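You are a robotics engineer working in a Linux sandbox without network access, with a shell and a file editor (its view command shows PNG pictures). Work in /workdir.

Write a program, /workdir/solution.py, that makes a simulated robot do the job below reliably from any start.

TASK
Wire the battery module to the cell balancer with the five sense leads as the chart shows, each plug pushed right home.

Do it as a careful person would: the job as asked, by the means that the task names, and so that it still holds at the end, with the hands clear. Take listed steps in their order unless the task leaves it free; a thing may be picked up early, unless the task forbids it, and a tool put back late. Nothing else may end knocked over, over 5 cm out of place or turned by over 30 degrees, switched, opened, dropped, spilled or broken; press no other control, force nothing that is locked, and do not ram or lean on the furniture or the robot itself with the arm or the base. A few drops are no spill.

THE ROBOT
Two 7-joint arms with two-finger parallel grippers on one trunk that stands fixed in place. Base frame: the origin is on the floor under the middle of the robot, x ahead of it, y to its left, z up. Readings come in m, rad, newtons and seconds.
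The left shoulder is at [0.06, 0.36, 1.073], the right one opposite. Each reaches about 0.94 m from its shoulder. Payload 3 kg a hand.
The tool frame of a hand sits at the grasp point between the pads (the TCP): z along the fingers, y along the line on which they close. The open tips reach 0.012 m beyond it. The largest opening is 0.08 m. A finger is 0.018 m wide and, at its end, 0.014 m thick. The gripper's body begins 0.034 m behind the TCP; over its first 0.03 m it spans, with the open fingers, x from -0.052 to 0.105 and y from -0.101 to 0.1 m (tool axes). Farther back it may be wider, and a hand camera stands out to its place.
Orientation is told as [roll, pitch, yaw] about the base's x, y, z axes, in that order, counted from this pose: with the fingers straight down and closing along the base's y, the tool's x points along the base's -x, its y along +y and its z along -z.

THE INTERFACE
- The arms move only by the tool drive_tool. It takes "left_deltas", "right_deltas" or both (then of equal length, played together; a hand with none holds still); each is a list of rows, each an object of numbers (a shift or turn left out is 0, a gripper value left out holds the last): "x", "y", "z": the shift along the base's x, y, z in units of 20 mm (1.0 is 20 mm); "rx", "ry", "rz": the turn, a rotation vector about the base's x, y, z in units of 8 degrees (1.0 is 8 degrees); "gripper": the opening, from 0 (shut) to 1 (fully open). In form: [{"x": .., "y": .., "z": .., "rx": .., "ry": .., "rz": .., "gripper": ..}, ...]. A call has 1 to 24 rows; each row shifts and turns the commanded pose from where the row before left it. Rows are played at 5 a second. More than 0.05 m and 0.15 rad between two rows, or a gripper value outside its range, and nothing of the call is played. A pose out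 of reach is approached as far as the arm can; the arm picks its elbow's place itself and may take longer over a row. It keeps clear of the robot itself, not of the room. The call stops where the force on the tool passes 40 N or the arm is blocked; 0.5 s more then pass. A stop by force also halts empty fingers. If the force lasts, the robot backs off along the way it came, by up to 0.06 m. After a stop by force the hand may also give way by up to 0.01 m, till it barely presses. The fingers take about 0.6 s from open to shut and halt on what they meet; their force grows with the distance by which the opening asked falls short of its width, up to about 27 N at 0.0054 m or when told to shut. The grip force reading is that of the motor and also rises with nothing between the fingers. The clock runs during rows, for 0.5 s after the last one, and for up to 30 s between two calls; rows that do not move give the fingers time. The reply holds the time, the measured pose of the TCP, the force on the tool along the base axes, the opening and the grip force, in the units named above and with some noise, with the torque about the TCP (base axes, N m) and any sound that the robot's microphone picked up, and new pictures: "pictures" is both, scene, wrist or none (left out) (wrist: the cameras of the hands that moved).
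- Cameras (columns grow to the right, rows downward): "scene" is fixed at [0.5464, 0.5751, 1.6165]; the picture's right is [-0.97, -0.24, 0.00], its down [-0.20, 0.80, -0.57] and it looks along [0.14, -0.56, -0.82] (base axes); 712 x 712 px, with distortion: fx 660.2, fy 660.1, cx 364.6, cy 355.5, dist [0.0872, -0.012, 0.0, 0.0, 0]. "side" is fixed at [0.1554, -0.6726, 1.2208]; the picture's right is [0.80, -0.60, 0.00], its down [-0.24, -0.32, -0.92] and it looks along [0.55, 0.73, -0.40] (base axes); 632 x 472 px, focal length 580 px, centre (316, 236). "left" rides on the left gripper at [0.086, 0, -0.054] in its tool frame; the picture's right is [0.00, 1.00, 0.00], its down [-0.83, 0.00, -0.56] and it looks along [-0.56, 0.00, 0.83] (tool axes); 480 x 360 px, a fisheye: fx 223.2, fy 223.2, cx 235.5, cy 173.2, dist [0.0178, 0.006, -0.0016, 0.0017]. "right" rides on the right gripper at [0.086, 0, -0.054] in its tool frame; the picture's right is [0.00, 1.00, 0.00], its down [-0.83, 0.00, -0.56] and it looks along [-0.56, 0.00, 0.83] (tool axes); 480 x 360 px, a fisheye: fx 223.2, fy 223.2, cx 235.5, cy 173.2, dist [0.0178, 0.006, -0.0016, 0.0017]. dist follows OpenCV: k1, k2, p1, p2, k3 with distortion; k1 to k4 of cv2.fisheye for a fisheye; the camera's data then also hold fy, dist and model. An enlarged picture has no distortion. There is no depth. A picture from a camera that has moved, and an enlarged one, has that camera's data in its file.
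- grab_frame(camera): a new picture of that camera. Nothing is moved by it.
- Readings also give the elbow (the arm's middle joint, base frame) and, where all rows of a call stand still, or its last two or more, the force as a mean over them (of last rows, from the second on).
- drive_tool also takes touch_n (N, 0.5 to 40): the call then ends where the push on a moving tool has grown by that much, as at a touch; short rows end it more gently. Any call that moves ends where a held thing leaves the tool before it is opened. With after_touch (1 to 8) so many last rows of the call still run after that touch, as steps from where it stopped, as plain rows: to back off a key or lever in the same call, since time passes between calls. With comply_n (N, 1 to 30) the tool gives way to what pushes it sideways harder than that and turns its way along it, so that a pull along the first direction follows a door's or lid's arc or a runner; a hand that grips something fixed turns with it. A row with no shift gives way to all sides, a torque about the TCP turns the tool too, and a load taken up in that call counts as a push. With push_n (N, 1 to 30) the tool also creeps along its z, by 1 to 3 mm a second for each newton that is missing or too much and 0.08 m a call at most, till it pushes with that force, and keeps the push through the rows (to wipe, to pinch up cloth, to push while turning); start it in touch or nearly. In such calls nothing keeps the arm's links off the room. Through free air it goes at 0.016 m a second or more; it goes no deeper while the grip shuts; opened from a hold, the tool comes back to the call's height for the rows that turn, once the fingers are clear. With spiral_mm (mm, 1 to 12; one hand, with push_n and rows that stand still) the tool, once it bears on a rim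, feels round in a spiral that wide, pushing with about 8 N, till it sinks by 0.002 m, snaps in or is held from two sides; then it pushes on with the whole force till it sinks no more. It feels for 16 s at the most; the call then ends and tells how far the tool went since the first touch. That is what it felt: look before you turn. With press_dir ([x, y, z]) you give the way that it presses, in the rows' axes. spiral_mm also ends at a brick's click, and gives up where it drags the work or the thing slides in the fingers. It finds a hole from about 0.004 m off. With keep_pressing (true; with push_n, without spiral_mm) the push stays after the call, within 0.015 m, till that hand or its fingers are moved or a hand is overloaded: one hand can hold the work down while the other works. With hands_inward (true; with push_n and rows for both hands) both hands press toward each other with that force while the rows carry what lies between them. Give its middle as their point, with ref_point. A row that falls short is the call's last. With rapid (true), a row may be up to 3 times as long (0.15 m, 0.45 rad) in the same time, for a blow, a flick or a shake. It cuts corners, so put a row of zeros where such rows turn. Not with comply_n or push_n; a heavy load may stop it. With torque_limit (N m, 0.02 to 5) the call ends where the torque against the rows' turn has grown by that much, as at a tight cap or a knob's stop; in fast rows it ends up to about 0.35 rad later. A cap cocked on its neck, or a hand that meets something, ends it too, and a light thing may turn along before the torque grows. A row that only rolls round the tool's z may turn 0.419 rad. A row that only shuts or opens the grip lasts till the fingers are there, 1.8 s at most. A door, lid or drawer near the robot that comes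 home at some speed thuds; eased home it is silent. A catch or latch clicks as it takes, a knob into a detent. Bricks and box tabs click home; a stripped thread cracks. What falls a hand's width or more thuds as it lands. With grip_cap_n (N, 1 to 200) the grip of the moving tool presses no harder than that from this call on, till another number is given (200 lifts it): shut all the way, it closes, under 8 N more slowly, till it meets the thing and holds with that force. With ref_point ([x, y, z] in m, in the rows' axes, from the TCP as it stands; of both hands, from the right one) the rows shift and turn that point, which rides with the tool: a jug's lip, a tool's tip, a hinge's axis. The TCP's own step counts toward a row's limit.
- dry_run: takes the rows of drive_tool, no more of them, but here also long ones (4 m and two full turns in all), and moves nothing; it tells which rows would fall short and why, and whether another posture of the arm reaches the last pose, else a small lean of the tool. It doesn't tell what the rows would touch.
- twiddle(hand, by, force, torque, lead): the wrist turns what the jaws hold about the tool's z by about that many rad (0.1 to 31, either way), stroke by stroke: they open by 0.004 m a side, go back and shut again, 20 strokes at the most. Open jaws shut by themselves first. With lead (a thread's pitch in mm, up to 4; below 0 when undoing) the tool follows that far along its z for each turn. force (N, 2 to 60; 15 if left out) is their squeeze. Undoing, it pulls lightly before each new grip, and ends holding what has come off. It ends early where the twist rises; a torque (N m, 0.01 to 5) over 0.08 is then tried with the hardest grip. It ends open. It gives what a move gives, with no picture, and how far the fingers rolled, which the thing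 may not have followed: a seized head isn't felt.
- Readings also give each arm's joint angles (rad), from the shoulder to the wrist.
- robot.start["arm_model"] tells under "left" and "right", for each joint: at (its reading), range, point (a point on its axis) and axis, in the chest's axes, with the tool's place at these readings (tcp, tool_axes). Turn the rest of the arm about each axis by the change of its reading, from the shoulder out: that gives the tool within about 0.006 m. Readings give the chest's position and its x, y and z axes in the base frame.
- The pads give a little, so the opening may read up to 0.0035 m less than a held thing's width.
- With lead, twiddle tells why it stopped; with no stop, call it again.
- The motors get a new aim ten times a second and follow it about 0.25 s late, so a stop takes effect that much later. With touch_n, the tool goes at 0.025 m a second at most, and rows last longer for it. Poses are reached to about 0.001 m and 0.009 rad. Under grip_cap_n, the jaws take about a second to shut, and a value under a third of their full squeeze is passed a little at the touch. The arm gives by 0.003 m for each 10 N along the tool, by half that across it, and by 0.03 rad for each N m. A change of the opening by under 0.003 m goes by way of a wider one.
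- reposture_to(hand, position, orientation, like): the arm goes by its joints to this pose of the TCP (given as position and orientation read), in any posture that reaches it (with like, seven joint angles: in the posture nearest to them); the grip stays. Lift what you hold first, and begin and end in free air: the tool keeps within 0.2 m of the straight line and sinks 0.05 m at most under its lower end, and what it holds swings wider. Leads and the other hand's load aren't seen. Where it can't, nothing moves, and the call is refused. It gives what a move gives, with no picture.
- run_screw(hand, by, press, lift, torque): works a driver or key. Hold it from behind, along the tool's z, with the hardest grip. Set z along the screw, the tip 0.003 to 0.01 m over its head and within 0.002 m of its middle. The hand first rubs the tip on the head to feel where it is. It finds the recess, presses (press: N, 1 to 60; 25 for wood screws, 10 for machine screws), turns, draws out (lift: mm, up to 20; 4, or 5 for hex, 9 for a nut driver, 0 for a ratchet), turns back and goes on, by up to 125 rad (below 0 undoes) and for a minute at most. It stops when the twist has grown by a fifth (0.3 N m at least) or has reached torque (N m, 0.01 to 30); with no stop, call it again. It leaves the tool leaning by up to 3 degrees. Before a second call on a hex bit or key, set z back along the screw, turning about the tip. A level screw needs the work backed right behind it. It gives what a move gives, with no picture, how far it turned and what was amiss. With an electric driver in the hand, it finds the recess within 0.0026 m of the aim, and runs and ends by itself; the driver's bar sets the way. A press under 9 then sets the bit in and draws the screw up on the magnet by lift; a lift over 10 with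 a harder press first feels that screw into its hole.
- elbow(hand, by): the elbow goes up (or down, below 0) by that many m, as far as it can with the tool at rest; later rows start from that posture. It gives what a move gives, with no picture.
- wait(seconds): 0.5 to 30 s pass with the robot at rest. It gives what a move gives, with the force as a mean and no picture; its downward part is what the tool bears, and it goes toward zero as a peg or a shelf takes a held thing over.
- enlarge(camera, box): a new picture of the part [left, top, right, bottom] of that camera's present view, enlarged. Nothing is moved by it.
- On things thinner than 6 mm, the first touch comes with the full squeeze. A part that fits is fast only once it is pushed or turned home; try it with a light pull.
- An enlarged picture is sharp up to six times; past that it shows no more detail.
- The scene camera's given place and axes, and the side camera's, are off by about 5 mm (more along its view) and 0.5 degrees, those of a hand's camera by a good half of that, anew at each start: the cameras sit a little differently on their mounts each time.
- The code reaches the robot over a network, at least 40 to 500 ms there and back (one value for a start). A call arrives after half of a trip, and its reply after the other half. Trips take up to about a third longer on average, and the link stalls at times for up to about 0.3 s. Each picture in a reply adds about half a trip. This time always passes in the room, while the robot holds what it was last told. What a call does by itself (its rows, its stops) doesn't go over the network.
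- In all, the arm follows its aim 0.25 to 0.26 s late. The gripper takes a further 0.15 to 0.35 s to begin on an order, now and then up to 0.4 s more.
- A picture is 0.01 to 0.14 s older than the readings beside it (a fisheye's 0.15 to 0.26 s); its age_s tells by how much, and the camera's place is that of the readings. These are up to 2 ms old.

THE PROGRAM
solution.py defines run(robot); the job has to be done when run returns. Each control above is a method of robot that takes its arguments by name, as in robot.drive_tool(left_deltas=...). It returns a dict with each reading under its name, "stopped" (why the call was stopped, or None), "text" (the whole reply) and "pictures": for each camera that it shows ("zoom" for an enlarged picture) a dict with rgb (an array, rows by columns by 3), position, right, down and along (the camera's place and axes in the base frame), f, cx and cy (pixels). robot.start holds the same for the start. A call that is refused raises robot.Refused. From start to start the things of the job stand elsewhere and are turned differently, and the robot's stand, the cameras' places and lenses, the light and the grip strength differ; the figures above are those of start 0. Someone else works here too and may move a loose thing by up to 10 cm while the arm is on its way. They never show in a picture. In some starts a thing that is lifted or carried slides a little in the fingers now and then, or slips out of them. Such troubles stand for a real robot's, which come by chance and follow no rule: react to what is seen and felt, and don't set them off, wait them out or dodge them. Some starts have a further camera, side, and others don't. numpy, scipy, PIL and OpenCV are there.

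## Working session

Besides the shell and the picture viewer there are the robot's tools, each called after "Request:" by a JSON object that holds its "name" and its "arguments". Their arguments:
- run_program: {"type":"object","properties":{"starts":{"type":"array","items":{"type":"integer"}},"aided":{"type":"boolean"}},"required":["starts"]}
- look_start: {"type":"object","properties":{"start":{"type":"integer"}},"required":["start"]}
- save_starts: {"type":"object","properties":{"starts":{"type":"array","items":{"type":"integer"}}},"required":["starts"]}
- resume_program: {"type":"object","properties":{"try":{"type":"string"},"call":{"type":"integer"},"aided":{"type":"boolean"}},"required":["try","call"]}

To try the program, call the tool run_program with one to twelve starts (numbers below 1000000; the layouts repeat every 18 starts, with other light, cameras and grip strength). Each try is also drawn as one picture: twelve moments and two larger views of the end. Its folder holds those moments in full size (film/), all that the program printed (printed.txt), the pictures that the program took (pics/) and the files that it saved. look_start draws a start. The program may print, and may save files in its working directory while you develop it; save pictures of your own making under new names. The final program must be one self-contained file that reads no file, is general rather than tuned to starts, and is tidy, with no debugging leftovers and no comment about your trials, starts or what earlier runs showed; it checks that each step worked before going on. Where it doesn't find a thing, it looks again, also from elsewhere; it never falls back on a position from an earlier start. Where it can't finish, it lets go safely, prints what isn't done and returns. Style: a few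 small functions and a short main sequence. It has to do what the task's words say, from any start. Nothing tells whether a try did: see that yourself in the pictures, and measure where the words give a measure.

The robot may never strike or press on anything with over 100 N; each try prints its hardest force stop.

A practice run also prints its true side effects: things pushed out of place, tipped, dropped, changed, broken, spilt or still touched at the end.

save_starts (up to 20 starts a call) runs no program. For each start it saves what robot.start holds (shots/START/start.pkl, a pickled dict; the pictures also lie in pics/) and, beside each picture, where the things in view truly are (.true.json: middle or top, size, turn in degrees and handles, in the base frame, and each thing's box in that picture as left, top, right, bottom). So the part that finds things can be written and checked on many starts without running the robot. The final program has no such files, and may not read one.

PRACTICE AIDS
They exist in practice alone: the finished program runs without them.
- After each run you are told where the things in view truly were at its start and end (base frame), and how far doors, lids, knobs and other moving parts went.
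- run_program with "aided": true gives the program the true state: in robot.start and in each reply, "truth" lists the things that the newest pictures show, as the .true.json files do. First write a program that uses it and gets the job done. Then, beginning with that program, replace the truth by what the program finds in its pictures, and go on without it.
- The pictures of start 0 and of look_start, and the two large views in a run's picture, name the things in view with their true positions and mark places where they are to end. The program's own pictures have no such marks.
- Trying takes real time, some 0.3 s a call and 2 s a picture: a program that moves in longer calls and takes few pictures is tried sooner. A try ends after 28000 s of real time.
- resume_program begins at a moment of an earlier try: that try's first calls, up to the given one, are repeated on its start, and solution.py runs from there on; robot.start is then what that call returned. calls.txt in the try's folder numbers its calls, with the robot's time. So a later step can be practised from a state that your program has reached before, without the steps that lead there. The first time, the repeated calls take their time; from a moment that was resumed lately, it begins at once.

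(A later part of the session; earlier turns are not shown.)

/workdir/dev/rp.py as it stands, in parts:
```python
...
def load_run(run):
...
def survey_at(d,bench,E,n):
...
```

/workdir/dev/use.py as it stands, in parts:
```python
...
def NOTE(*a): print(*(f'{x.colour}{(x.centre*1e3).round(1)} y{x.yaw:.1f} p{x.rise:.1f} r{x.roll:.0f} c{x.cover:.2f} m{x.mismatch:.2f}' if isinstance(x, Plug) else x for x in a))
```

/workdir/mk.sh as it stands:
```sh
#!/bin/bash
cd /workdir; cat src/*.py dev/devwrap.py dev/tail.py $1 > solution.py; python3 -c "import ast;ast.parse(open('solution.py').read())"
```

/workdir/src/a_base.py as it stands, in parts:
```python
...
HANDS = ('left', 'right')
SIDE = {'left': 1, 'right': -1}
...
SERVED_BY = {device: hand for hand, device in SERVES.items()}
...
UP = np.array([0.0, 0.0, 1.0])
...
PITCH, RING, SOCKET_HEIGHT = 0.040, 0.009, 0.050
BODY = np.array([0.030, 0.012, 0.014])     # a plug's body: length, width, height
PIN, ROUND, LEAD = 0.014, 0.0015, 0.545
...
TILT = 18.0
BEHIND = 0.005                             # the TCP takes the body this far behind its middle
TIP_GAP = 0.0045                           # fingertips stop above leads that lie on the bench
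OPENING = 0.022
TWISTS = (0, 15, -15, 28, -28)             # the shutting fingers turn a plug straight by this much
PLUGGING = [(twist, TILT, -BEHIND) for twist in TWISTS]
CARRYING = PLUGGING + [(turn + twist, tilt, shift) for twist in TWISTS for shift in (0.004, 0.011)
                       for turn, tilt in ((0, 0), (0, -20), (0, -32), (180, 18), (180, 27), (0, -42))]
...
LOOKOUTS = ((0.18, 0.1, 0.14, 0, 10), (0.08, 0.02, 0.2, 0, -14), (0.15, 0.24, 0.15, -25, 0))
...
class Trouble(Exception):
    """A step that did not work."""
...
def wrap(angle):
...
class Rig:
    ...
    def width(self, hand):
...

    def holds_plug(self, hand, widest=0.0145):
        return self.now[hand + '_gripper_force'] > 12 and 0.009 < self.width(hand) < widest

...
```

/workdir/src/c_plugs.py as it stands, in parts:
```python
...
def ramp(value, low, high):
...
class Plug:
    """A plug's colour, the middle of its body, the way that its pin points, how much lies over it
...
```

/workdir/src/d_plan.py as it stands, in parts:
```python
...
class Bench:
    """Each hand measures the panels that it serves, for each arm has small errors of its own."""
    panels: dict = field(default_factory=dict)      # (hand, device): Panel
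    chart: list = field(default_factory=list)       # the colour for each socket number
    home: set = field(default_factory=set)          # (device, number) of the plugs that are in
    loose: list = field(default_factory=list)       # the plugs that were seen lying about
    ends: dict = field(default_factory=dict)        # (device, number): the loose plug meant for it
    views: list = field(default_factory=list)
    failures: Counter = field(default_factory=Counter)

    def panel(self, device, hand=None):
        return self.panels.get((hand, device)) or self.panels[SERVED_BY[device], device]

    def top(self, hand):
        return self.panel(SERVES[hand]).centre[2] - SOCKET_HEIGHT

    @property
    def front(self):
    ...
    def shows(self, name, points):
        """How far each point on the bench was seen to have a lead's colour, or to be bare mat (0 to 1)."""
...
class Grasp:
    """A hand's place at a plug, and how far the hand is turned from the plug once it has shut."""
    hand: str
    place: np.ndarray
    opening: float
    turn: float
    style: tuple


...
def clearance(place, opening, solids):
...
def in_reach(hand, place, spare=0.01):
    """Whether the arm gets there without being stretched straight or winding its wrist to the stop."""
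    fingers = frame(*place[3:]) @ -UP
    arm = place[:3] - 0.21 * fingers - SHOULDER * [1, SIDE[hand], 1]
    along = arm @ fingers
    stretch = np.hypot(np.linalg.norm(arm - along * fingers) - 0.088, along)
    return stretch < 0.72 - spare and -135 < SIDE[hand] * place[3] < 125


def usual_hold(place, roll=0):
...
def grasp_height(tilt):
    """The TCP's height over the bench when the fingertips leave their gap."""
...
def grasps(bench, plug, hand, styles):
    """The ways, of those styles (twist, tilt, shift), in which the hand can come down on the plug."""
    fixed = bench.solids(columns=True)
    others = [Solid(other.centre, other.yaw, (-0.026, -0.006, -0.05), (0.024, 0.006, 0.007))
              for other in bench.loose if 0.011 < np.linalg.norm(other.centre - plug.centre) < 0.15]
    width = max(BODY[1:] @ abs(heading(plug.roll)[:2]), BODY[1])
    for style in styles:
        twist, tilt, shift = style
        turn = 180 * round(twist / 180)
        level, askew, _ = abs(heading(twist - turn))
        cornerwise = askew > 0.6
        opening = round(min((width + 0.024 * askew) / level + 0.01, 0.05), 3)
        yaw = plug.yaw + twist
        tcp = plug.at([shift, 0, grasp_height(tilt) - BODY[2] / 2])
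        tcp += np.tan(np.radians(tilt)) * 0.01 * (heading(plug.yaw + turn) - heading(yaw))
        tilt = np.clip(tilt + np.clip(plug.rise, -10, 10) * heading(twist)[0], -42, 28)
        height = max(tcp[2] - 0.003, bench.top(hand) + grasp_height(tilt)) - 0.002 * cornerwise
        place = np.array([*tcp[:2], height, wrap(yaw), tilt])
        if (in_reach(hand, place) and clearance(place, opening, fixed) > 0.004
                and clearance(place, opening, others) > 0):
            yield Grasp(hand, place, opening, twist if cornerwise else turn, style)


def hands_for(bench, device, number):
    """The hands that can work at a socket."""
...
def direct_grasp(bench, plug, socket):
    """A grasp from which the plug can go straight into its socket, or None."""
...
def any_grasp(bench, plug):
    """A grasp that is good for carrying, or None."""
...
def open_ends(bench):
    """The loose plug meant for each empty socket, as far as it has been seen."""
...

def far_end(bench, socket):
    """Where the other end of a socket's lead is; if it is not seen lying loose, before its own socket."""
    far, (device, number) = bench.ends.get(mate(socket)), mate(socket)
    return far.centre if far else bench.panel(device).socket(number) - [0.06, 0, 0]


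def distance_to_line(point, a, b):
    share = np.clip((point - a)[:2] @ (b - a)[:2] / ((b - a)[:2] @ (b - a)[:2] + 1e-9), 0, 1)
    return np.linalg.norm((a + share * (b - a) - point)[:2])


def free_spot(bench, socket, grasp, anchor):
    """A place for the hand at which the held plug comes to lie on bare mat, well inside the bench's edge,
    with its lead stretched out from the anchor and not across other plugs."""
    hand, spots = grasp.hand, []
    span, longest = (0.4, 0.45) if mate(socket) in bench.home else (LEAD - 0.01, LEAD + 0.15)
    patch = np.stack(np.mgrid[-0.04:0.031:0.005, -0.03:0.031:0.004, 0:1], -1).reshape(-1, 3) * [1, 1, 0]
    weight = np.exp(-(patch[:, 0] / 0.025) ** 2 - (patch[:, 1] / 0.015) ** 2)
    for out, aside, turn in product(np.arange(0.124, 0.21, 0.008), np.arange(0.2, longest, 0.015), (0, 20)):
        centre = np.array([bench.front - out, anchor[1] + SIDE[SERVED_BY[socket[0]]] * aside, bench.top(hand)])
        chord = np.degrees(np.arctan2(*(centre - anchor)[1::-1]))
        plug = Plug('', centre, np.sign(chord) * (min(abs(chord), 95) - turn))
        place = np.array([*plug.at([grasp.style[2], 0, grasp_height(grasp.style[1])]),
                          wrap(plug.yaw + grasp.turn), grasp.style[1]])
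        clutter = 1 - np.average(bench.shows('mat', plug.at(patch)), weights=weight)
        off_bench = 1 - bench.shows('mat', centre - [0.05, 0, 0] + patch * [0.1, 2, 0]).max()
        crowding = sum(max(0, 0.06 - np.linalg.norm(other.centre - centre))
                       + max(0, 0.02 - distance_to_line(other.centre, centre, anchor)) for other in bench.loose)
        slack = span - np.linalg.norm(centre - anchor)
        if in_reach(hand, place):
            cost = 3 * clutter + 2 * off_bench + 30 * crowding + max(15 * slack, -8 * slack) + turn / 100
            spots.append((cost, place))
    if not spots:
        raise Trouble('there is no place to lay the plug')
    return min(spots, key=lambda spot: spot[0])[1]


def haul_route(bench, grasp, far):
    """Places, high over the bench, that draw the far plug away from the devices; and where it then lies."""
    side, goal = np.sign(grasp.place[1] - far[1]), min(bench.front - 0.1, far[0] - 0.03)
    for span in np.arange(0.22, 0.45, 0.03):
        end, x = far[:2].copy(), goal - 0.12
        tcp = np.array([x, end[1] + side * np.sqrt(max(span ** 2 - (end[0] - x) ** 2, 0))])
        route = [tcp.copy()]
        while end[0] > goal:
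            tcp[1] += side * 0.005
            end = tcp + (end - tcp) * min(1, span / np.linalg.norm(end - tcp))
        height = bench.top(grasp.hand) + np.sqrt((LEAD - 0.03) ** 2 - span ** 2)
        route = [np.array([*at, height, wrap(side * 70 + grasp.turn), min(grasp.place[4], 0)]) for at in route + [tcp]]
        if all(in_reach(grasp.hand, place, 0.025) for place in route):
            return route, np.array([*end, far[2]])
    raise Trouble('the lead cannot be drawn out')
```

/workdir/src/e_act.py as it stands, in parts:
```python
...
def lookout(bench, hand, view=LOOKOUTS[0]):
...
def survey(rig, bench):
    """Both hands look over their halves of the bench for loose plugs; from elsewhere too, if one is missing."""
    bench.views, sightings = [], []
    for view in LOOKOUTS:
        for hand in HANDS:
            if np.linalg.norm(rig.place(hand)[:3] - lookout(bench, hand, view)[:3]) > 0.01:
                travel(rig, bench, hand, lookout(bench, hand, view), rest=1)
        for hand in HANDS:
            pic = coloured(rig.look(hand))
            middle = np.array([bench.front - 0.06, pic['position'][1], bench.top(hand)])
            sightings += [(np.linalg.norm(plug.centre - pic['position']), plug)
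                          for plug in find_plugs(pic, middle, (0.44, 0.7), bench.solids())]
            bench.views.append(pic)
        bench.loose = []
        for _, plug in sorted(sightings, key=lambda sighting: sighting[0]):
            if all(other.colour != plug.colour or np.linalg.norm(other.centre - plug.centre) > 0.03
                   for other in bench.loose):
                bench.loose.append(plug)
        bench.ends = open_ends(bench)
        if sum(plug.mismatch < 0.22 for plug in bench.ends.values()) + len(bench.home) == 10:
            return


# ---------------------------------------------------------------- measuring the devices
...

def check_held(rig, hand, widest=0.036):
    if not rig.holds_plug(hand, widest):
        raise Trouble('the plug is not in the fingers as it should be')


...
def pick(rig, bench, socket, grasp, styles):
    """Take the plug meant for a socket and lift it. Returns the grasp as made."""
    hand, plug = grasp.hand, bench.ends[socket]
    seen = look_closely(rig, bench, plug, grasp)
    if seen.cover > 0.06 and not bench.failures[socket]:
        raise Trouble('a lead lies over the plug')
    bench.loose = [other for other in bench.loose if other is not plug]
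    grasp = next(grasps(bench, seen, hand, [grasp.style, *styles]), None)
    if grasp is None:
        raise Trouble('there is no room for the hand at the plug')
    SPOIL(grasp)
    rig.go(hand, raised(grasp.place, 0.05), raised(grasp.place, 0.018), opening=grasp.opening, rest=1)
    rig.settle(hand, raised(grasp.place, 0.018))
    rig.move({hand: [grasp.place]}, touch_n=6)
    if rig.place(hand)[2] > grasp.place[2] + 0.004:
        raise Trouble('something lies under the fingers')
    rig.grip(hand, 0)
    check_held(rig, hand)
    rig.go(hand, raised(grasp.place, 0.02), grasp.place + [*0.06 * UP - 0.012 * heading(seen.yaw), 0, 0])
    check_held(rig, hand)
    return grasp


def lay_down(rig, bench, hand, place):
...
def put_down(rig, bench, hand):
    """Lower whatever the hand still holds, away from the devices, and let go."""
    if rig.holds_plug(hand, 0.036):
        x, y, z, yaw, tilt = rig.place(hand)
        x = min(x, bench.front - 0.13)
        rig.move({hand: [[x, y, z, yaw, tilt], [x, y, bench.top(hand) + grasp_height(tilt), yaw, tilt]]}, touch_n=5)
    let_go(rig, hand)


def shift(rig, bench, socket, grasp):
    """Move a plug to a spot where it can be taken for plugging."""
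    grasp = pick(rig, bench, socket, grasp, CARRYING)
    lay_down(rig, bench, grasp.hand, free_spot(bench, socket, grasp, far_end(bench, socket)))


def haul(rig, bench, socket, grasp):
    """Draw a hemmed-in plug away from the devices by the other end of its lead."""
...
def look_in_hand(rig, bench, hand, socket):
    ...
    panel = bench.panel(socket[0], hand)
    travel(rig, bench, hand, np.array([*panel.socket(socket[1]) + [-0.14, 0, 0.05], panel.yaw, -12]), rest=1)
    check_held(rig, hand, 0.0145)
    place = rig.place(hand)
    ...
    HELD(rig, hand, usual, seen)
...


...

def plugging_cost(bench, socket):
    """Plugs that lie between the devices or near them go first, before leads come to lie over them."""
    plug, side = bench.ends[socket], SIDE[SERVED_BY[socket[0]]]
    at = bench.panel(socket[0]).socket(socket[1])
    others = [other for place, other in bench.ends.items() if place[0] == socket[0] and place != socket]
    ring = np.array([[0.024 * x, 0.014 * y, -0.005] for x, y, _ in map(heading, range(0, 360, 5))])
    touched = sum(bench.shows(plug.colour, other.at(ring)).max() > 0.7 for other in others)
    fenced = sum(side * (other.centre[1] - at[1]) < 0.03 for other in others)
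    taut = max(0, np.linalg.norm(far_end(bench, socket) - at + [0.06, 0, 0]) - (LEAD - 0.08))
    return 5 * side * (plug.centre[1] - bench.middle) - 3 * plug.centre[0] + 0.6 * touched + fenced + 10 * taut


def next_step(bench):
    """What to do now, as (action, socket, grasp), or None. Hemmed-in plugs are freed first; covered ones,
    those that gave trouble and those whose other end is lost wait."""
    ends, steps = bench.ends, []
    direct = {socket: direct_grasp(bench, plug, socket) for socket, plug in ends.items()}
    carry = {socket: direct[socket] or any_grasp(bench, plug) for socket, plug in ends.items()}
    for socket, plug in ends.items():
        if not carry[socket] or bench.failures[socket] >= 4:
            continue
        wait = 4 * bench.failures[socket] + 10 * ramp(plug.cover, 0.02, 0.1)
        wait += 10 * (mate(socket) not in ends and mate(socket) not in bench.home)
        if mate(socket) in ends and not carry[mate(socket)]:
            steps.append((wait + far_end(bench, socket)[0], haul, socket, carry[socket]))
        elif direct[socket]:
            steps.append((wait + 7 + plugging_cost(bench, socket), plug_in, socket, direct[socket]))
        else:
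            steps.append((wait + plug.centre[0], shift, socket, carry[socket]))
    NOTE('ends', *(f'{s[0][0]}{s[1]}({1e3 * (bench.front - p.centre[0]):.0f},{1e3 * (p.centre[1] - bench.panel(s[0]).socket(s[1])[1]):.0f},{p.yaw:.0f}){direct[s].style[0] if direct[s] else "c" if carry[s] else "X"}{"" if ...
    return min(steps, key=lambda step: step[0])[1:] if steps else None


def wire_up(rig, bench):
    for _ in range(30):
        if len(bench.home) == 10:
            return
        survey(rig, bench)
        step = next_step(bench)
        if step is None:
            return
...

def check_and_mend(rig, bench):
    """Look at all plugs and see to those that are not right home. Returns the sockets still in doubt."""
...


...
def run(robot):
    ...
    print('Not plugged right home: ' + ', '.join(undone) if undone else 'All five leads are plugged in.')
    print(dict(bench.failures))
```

```bash
cd /workdir && cp -r src src_v2 && python3 - <<'EOF'
import re
p='src/d_plan.py'; s=open(p).read()
s=s.replace('''    failures: Counter = field(default_factory=Counter)
''','''    tries: Counter = field(default_factory=Counter)     # (action, socket): how often it was begun
    failed: Counter = field(default_factory=Counter)    # (colour, hand, style of grasp): how often it failed
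''')
s=s.replace('''    stretch = np.hypot(np.linalg.norm(arm - along * fingers) - 0.088, along)
    return stretch < 0.72 - spare and -135 < SIDE[hand] * place[3] < 125
''','''    stretch = np.hypot(np.linalg.norm(arm - along * fingers) - 0.088, along)
    wrist = SIDE[hand] * (place[3] - np.degrees(np.arctan2(arm[1], arm[0])))
    return stretch < 0.72 - spare and -170 < wrist < 143 - place[4] / 2
''')
s=s.replace('''    """A hand's place at a plug, and how far the hand is turned from the plug once it has shut."""
    hand: str
    place: np.ndarray
    opening: float
    turn: float
    style: tuple
''','''    """A hand's place at a plug, and how far the hand is turned from the plug."""
    hand: str
    place: np.ndarray
    opening: float
    turn: float
    style: tuple
''')
s=s.replace('''    for style in styles:
        twist, tilt, shift = style
''','''    for style in sorted(styles, key=lambda style: bench.failed[plug.colour, hand, style]):
        twist, tilt, shift = style
''')
s=s.replace("yield Grasp(hand, place, opening, twist if cornerwise else turn, style)","yield Grasp(hand, place, opening, twist, style)")
a=s.index('def free_spot'); b=s.index('def haul_route')
s=s[:a]+'''def free_spot(bench, socket, grasp, anchor, tug=0.0):
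    """A place for the hand at which the held plug comes to lie on bare mat, ready to be plugged in, with its
    lead stretched out from the anchor (which is drawn along by tug) and not across other plugs."""
    hand, (_, tilt, shift), spots = grasp.hand, grasp.style, []
    span, longest = (0.4, 0.45) if mate(socket) in bench.home else (LEAD - 0.01 + tug, LEAD + 0.15)
    patch = np.stack(np.mgrid[-0.04:0.031:0.005, -0.03:0.031:0.004, 0:1], -1).reshape(-1, 3) * [1, 1, 0]
    weight = np.exp(-(patch[:, 0] / 0.025) ** 2 - (patch[:, 1] / 0.015) ** 2)
    for out, aside, turn in product(np.arange(0.124, 0.21, 0.008), np.arange(0.2, longest, 0.015), (0, 20, 40)):
        centre = np.array([bench.front - out, anchor[1] + SIDE[SERVED_BY[socket[0]]] * aside, bench.top(hand)])
        chord = np.degrees(np.arctan2(*(centre - anchor)[1::-1]))
        plug = Plug('', centre + BODY[2] / 2 * UP, np.sign(chord) * (min(abs(chord), 95) - turn))
        place = np.array([*plug.at([shift, 0, grasp_height(tilt) - BODY[2] / 2]), wrap(plug.yaw + grasp.turn), tilt])
        if in_reach(hand, place):
            clutter = 1 - np.average(bench.shows('mat', plug.at(patch - BODY[2] / 2 * UP)), weights=weight)
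            off_bench = 1 - bench.shows('mat', centre - [0.05, 0, 0] + patch * [0.1, 2, 0]).max()
            crowding = sum(max(0, 0.06 - np.linalg.norm(other.centre - centre))
                           + max(0, 0.02 - distance_to_line(other.centre, centre, anchor)) for other in bench.loose)
            slack = span - np.linalg.norm(centre - anchor)
            cost = 3 * clutter + 2 * off_bench + 30 * crowding + max(15 * slack, -8 * slack) + turn / 80
            spots.append((cost, plug, place))
    hands = hands_for(bench, *socket)
    for _, plug, place in sorted(spots, key=lambda spot: spot[0]):
        if (clearance(place, OPENING, bench.solids()) > 0.005 and any(
                in_reach(hand, again.place, 0.025) for hand in hands for again in grasps(bench, plug, hand, PLUGGING[:1]))):
            return place
    raise Trouble('there is no place to lay the plug')


'''+s[b:]
open(p,'w').write(s)

p='src/e_act.py'; s=open(p).read()
s=s.replace("def check_held(rig, hand, widest=0.036):\n    if not rig.holds_plug(hand, widest):","def check_held(rig, hand, widest=ASKEW):\n    if not rig.holds_plug(hand, widest):")
s=s.replace("rig.holds_plug(hand, 0.036)","rig.holds_plug(hand, ASKEW)").replace("check_held(rig, hand, 0.0145)","check_held(rig, hand, STRAIGHT)")
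s=s.replace("if seen.cover > 0.06 and not bench.failures[socket]:","if seen.cover > 0.06 and not any(colour == seen.colour for colour, _, _ in bench.failed):")
s=s.replace('''    check_held(rig, hand)
    return grasp
''','''    check_held(rig, hand)
    turn = 180 * round(grasp.turn / 180)
    askew = min(abs(grasp.turn - turn), np.interp(rig.width(hand), [0.013, 0.0256, 0.031], [0, 34, 62]))
    return replace(grasp, turn=turn + np.copysign(askew, grasp.turn - turn))
''')
s=s.replace('''def shift(rig, bench, socket, grasp):
    """Move a plug to a spot where it can be taken for plugging."""
    grasp = pick(rig, bench, socket, grasp, CARRYING)
    lay_down(rig, bench, grasp.hand, free_spot(bench, socket, grasp, far_end(bench, socket)))
''','''def shift(rig, bench, socket, grasp):
    """Move a plug to a spot where it can be taken for plugging; tug the far one clear of its neighbours."""
    far = bench.ends.get(mate(socket))
    tug = 0.06 * bool(far and not near_devices(bench, far) and not direct_grasp(bench, far, mate(socket)))
    grasp = pick(rig, bench, socket, grasp, CARRYING)
    lay_down(rig, bench, grasp.hand, free_spot(bench, socket, grasp, far_end(bench, socket), tug))
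''')
a=s.index('def plugging_cost'); b=s.index('def check_and_mend')
s=s[:a]+'''def plugging_cost(bench, socket):
    """Leads with a plug between the devices or near them go first, before other leads come to lie over it;
    of a lead's two ends, the one that does not drag the other."""
    plug, side = bench.ends[socket], SIDE[SERVED_BY[socket[0]]]
    at = bench.panel(socket[0]).socket(socket[1])
    remote = [5 * SIDE[SERVED_BY[end[0]]] * (bench.ends[end].centre[1] - bench.middle) - 3 * bench.ends[end].centre[0]
              for end in (socket, mate(socket)) if end in bench.ends]
    others = [other for place, other in bench.ends.items() if place[0] == socket[0] and place != socket]
    ring = np.array([[0.024 * x, 0.014 * y, -0.005] for x, y, _ in map(heading, range(0, 360, 5))])
    touched = sum(bench.shows(plug.colour, other.at(ring)).max() > 0.7 for other in others)
    fenced = sum(side * (other.centre[1] - at[1]) < 0.03 for other in others)
    taut = max(0, np.linalg.norm(far_end(bench, socket) - at + [0.06, 0, 0]) - (LEAD - 0.07))
    return 0.8 * min(remote) + 0.2 * remote[0] + 0.6 * touched + 0.6 * fenced + min(30 * taut, 3)


def near_devices(bench, plug):
    """Whether it is the devices, or the plugs in them, that keep a hand from taking a plug for plugging."""
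    solids = bench.solids(columns=True)
    return min(clearance(np.array([*plug.at([-BEHIND, 0, 0.011]), plug.yaw + twist, TILT]), OPENING, solids)
               for twist in TWISTS[:1]) < 0.006


def next_step(bench):
    """What to do now, as (action, socket, grasp), or None. Plugs near the devices are freed first. Then
    leads are plugged in whose ends both lie ready; what is covered or was tried before waits."""
    ends, steps = bench.ends, []
    direct = {socket: direct_grasp(bench, plug, socket) for socket, plug in ends.items()}
    carry = {socket: direct[socket] or any_grasp(bench, plug) for socket, plug in ends.items()}
    hemmed = {socket for socket, plug in ends.items() if not direct[socket] and near_devices(bench, plug)}
    for socket, plug in ends.items():
        far = mate(socket)
        if not carry[socket]:
            continue
        if far in hemmed and not carry[far]:
            choices = [(haul, ends[far].centre[0] + 0.015)]
        elif far not in ends and far not in bench.home:
            choices = [(haul, 20)]
        elif not direct[socket]:
            choices = [(shift, plug.centre[0] if socket in hemmed else 12)]
        else:
            choices = [] if far in bench.home or direct[far] else [(shift, 13)]
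        if direct[socket]:
            choices.append((plug_in, plugging_cost(bench, socket) + (30 if choices else 7)))
        steps += [(cost + 4 * bench.tries[action, socket] + 10 * ramp(plug.cover, 0.02, 0.1), action, socket, carry[socket])
                  for action, cost in choices if bench.tries[action, socket] < 4]
    NOTE('ends', *(f'{s[0][0]}{s[1]}({1e3 * (bench.front - p.centre[0]):.0f},{1e3 * (p.centre[1] - bench.panel(s[0]).socket(s[1])[1]):.0f},{p.yaw:.0f}){direct[s].style[0] if direct[s] else "c" if carry[s] else "X"}{"h" * (s in hemmed)}{"" if p.cover < 0.02 else f"/{p.cover:.2f}"}' for s, p in ends.items()))
    return min(steps, key=lambda step: step[0])[1:] if steps else None


def wire_up(rig, bench):
    while len(bench.home) < 10 and sum(bench.tries.values()) < 40:
        survey(rig, bench)
        step = next_step(bench)
        if step is None:
            return
        action, socket, grasp = step
        NOTE('STEP', socket, action.__name__, grasp.hand, grasp.style)
        bench.tries[action, socket] += 1
        try:
            action(rig, bench, socket, grasp)
        except Trouble as trouble:
            NOTE('TROUBLE', trouble)
            bench.failed[bench.chart[socket[1]], grasp.hand, grasp.style] += 1
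            put_down(rig, bench, grasp.hand)


'''+s[b:]
s=s.replace("print(dict(bench.failures))","print(sum(bench.tries.values()), 'steps', sum(bench.failed.values()), 'failed')")
open(p,'w').write(s)
p='src/a_base.py'; s=open(p).read()
s=s.replace("OPENING = 0.022\n","OPENING = 0.022\nSTRAIGHT, ASKEW = 0.0145, 0.042            # the most that the opening reads with a plug held so\n").replace("widest=0.0145","widest=STRAIGHT")
open(p,'w').write(s)
EOF
cd dev && cat > t21.py <<'EOF'
from rp import *
class R:
    def __init__(s,pics): s.pics=dict(zip(HANDS,pics))
    def place(s,h): return lookout(bench,h)
    def look(s,h): return s.pics[h]
import use
use.LOOKOUTS=use.LOOKOUTS[:1]
N=use.NOTE; use.NOTE=lambda *a: N(*a) if a[0]!='fit' else None
for arg in sys.argv[1:]:
  run,*ks=arg.split(':')
  d,L,bench,E,ns=load_run(run); print('==',run)
  for k in ks:
    pics,T=survey_at(d,bench,E,ns[int(k)]); survey(R(pics),bench); t0=time.time(); a,s,g=next_step(bench); print(' ->',a.__name__,s,g.hand,g.style,round(time.time()-t0,1),{s[0][0]+str(s[1]):round(float(plugging_cost(bench,s)),1) for s in bench.ends})
    if a is not plug_in:
        g.turn=180*round(g.turn/180); bench.loose=[o for o in bench.loose if o is not bench.ends[s]]
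        t0=time.time(); print('   ',free_spot(bench,s,g,far_end(bench,s)),round(time.time()-t0,1))
EOF
python3 t21.py 014_start74:0:3:7:8:9 014_start78:4:5 014_start76:0:6:24 014_start72:0:4
```

```text
== 014_start74
ends m0(147,98,85)0 b0(107,-137,-83)0 m1(92,181,81)0 b1(178,-49,-107)0 m2(3,207,84)ch b2(60,-29,-95)ch m3(176,163,91)0 b3(171,-75,-94)0 m4(65,190,86)ch b4(85,-50,-90)-28
 -> shift ('module', 4) left (28, -32, 0.004) 0.2 {'m0': 0.4, 'b0': -0.4, 'm1': 0.4, 'b1': 1.7, 'm2': -1.1, 'b2': 0.4, 'm3': -0.5, 'b3': 2.0, 'm4': -0.8, 'b4': 1.5}
    [  0.648   0.479   0.76   94.188 -32.   ] 0.6
ends m0(147,98,87)0 b0(107,-137,-85)0 m1(92,180,80)0 b1(178,-49,-107)c m2(8,174,88)ch b2(133,-10,-158)-28 m3(176,162,91)0 b3(170,-75,-93)0 m4(123,155,92)0 b4(129,-84,-89)0
 -> shift ('module', 2) left (0, -32, 0.004) 0.1 {'m0': 1.0, 'b0': 1.4, 'm1': 1.0, 'b1': 1.6, 'm2': -1.0, 'b2': 0.2, 'm3': -0.5, 'b3': 2.0, 'm4': -0.8, 'b4': 1.7}
    [  0.6     0.614   0.76   94.085 -32.   ] 0.6
ends m0(148,98,87)0 b0(107,-136,-85)0 m1(99,126,80)0 b1(180,-101,-84)0 m2(164,244,90)0 b2(149,8,-93)15 m3(178,163,92)0/0.04 b3(169,-75,-96)0 b4(129,-83,-92)0
 -> plug_in ('module', 0) left (0, 18.0, -0.005) 0.0 {'m0': -0.8, 'b0': 0.2, 'm1': 0.5, 'b1': 1.7, 'm2': 0.3, 'b2': 1.2, 'm3': -0.5, 'b3': 2.0, 'b4': 2.6}
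ends m0(148,97,86)c b0(107,-137,-85)ch m1(99,126,80)0 b1(180,-101,-84)0 m2(170,168,90)c m3(178,163,93)0/0.05 b3(169,-75,-96)0 b4(128,-54,-89)0
 -> shift ('balancer', 0) left (0, 0, 0.004) 0.5 {'m0': 1.0, 'b0': 0.2, 'm1': 1.1, 'b1': 1.1, 'm2': 1.0, 'm3': -0.5, 'b3': 1.4, 'b4': 0.7}
    [  0.649   0.002   0.757 -87.471   0.   ] 1.0
ends m0(112,87,57)c b0(107,-137,-85)ch m1(94,126,75)Xh b1(180,-101,-84)0 m2(119,84,20)0 m3(176,162,91)0 b3(169,-75,-96)0 b4(128,-54,-89)0
 -> shift ('balancer', 0) left (0, 0, 0.004) 0.5 {'m0': 0.9, 'b0': 0.2, 'm1': 1.1, 'b1': 1.1, 'm2': -0.8, 'm3': -0.5, 'b3': 1.4, 'b4': 0.7}
    [  0.649   0.007   0.757 -91.245   0.   ] 0.9
== 014_start78
ends m0(95,-170,88)-28 b0(119,-405,-94)c m1(130,161,85)0 b1(173,-78,-94)0 m2(183,104,91)0 b2(141,-92,-25)0 m3(204,52,90)0 b3(199,-188,-89)0 m4(125,34,40)0 b4(137,-175,-92)0
 -> plug_in ('balancer', 2) right (0, 18.0, -0.005) 0.0 {'m0': 4.3, 'b0': -0.7, 'm1': 2.9, 'b1': -0.3, 'm2': 1.1, 'b2': -0.7, 'm3': 1.3, 'b3': -0.1, 'm4': -0.6, 'b4': 0.7}
ends m0(95,-173,89)-28 b0(162,-404,-94)c m1(130,161,85)0 b1(173,-78,-94)0 m2(183,104,91)0 b2(141,-92,-25)0 m3(204,52,90)0 b3(199,-188,-89)0 m4(125,34,41)0 b4(137,-175,-94)0
 -> plug_in ('balancer', 1) right (0, 18.0, -0.005) 0.0 {'m0': 4.2, 'b0': -0.7, 'm1': 2.9, 'b1': -0.9, 'm2': 1.1, 'b2': -0.7, 'm3': 1.3, 'b3': -0.1, 'm4': -0.6, 'b4': 0.7}
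== 014_start76
ends m0(3,179,87)-15 b0(24,-61,-88)Xh m1(152,166,92)0 b1(137,-74,-89)0 m2(48,180,89)ch b2(50,-55,-92)ch m3(27,27,92)Xh b3(115,-198,-98)0 m4(75,102,91)ch b4(70,-129,-89)0
 -> shift ('module', 4) left (232, 18, 0.004) 0.7 {'m0': 1.1, 'b0': -0.2, 'm1': 1.6, 'b1': 1.4, 'm2': 0.8, 'b2': -0.4, 'm3': -0.8, 'b3': 0.5, 'm4': -1.2, 'b4': 1.3}
    [  0.593   0.301   0.76  -85.     18.   ] 1.0
ends m0(2,179,87)-15 m1(152,167,90)0 b1(137,-76,-91)0 m2(46,99,90)ch b2(122,-123,-100)0 m3(23,31,72)Xh b3(115,-197,-98)0 m4(125,135,99)0 b4(68,-99,-94)0
 -> shift ('module', 2) left (232, 18, 0.004) 0.2 {'m0': 3.3, 'm1': 2.2, 'b1': 0.3, 'm2': -0.3, 'b2': -0.3, 'm3': -0.8, 'b3': -0.6, 'm4': -0.9, 'b4': -0.2}
    [  0.593   0.387   0.76  -85.     18.   ] 0.5
ends m0(2,179,87)-15 m1(152,63,87)0 b1(114,-153,-38)0 m2(188,166,101)0 b2(105,-43,-73)0 b3(181,-145,-77)0 m4(123,137,102)0 b4(68,-98,-94)0
 -> plug_in ('module', 4) left (0, 18.0, -0.005) 0.0 {'m0': 2.1, 'm1': 0.5, 'b1': 0.5, 'm2': 0.3, 'b2': -0.8, 'b3': 0.5, 'm4': -0.9, 'b4': -0.2}
== 014_start72
ends m0(114,127,91)0 b0(48,-98,-56)Xh/0.04 m1(209,39,92)0 b1(197,-201,-89)0 m2(41,163,88)ch b2(52,-76,-92)ch m3(146,8,97)0 b3(74,-224,-82)0 m4(78,152,85)ch b4(127,-80,-95)0
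 -> shift ('module', 4) left (28, -42, 0.004) 0.3 {'m0': 1.9, 'b0': -0.1, 'm1': 3.9, 'b1': 1.3, 'm2': -0.3, 'b2': 0.2, 'm3': 0.3, 'b3': -0.4, 'm4': -1.0, 'b4': 0.3}
    [  0.647   0.248   0.761  89.673 -42.   ] 0.6
ends m0(115,93,91)0 b0(162,-96,-34)0 m1(209,39,92)0 b1(197,-201,-89)0 m2(182,167,93)0 b2(142,-64,-86)0 m3(145,9,97)0 b3(74,-225,-82)0 m4(124,148,90)0 b4(128,-84,-97)0
 -> plug_in ('module', 4) left (0, 18.0, -0.005) 0.0 {'m0': 2.7, 'b0': 0.8, 'm1': 4.5, 'b1': 1.3, 'm2': -0.1, 'b2': 0.6, 'm3': 0.3, 'b3': 0.2, 'm4': -0.9, 'b4': 0.4}
```

```bash
cd /workdir && python3 - <<'EOF'
p='src/d_plan.py'; s=open(p).read()
s=s.replace('''    views: list = field(default_factory=list)
''','''    last: dict = field(default_factory=dict)        # (device, number): where that plug was last seen
    views: list = field(default_factory=list)
''')
a=s.index('def far_end'); b=s.index('def distance_to_line')
s=s[:a]+'''def far_end(bench, socket):
    """Where the other end of a socket's lead is. One that was never seen is taken to lie under its socket."""
    device, number = mate(socket)
    at = bench.panel(device).socket(number)
    if (device, number) in bench.home:
        return at - [0.06, 0, 0]
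    return bench.last.get((device, number), at - [0.015, 0, SOCKET_HEIGHT])


'''+s[b:]
open(p,'w').write(s)
p='src/e_act.py'; s=open(p).read()
s=s.replace('''        bench.ends = open_ends(bench)
        if sum(plug.mismatch < 0.22 for plug in bench.ends.values()) + len(bench.home) == 10:
            return
''','''        bench.ends = open_ends(bench)
        if sum(plug.mismatch < 0.22 for plug in bench.ends.values()) + len(bench.home) == 10:
            break
    bench.last.update({socket: plug.centre for socket, plug in bench.ends.items()})
''')
s=s.replace('''    solids = bench.solids(columns=True)
    return min(clearance(np.array([*plug.at([-BEHIND, 0, 0.011]), plug.yaw + twist, TILT]), OPENING, solids)
               for twist in TWISTS[:1]) < 0.006
''','''    return clearance(np.array([*plug.at([-BEHIND, 0, 0.011]), plug.yaw, TILT]), OPENING, bench.solids(True)) < 0.006
''')
s=s.replace('''        if far in hemmed and not carry[far]:
            choices = [(haul, ends[far].centre[0] + 0.015)]
        elif far not in ends and far not in bench.home:
            choices = [(haul, 20)]
''','''        lost, x = far not in ends and far not in bench.home, far_end(bench, socket)[0]
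        if lost or far in hemmed and not carry[far]:
            choices = [(haul, 20 if lost and x < bench.front - 0.08 else x + 0.015)]
''')
open(p,'w').write(s)
EOF
./mk.sh && cd dev && python3 t21.py 014_start76:6
```

```text
== 014_start76
ends m0(2,179,87)-15 m1(152,167,90)0 b1(137,-76,-91)0 m2(46,99,90)ch b2(122,-123,-100)0 m3(23,31,72)Xh b3(115,-197,-98)0 m4(125,135,99)0 b4(68,-99,-94)0
 -> shift ('module', 2) left (232, 18, 0.004) 0.3 {'m0': 3.3, 'm1': 2.2, 'b1': 0.3, 'm2': -0.3, 'b2': -0.3, 'm3': -0.8, 'b3': -0.6, 'm4': -0.9, 'b4': -0.2}
    [  0.593   0.387   0.76  -85.     18.   ] 0.8
```

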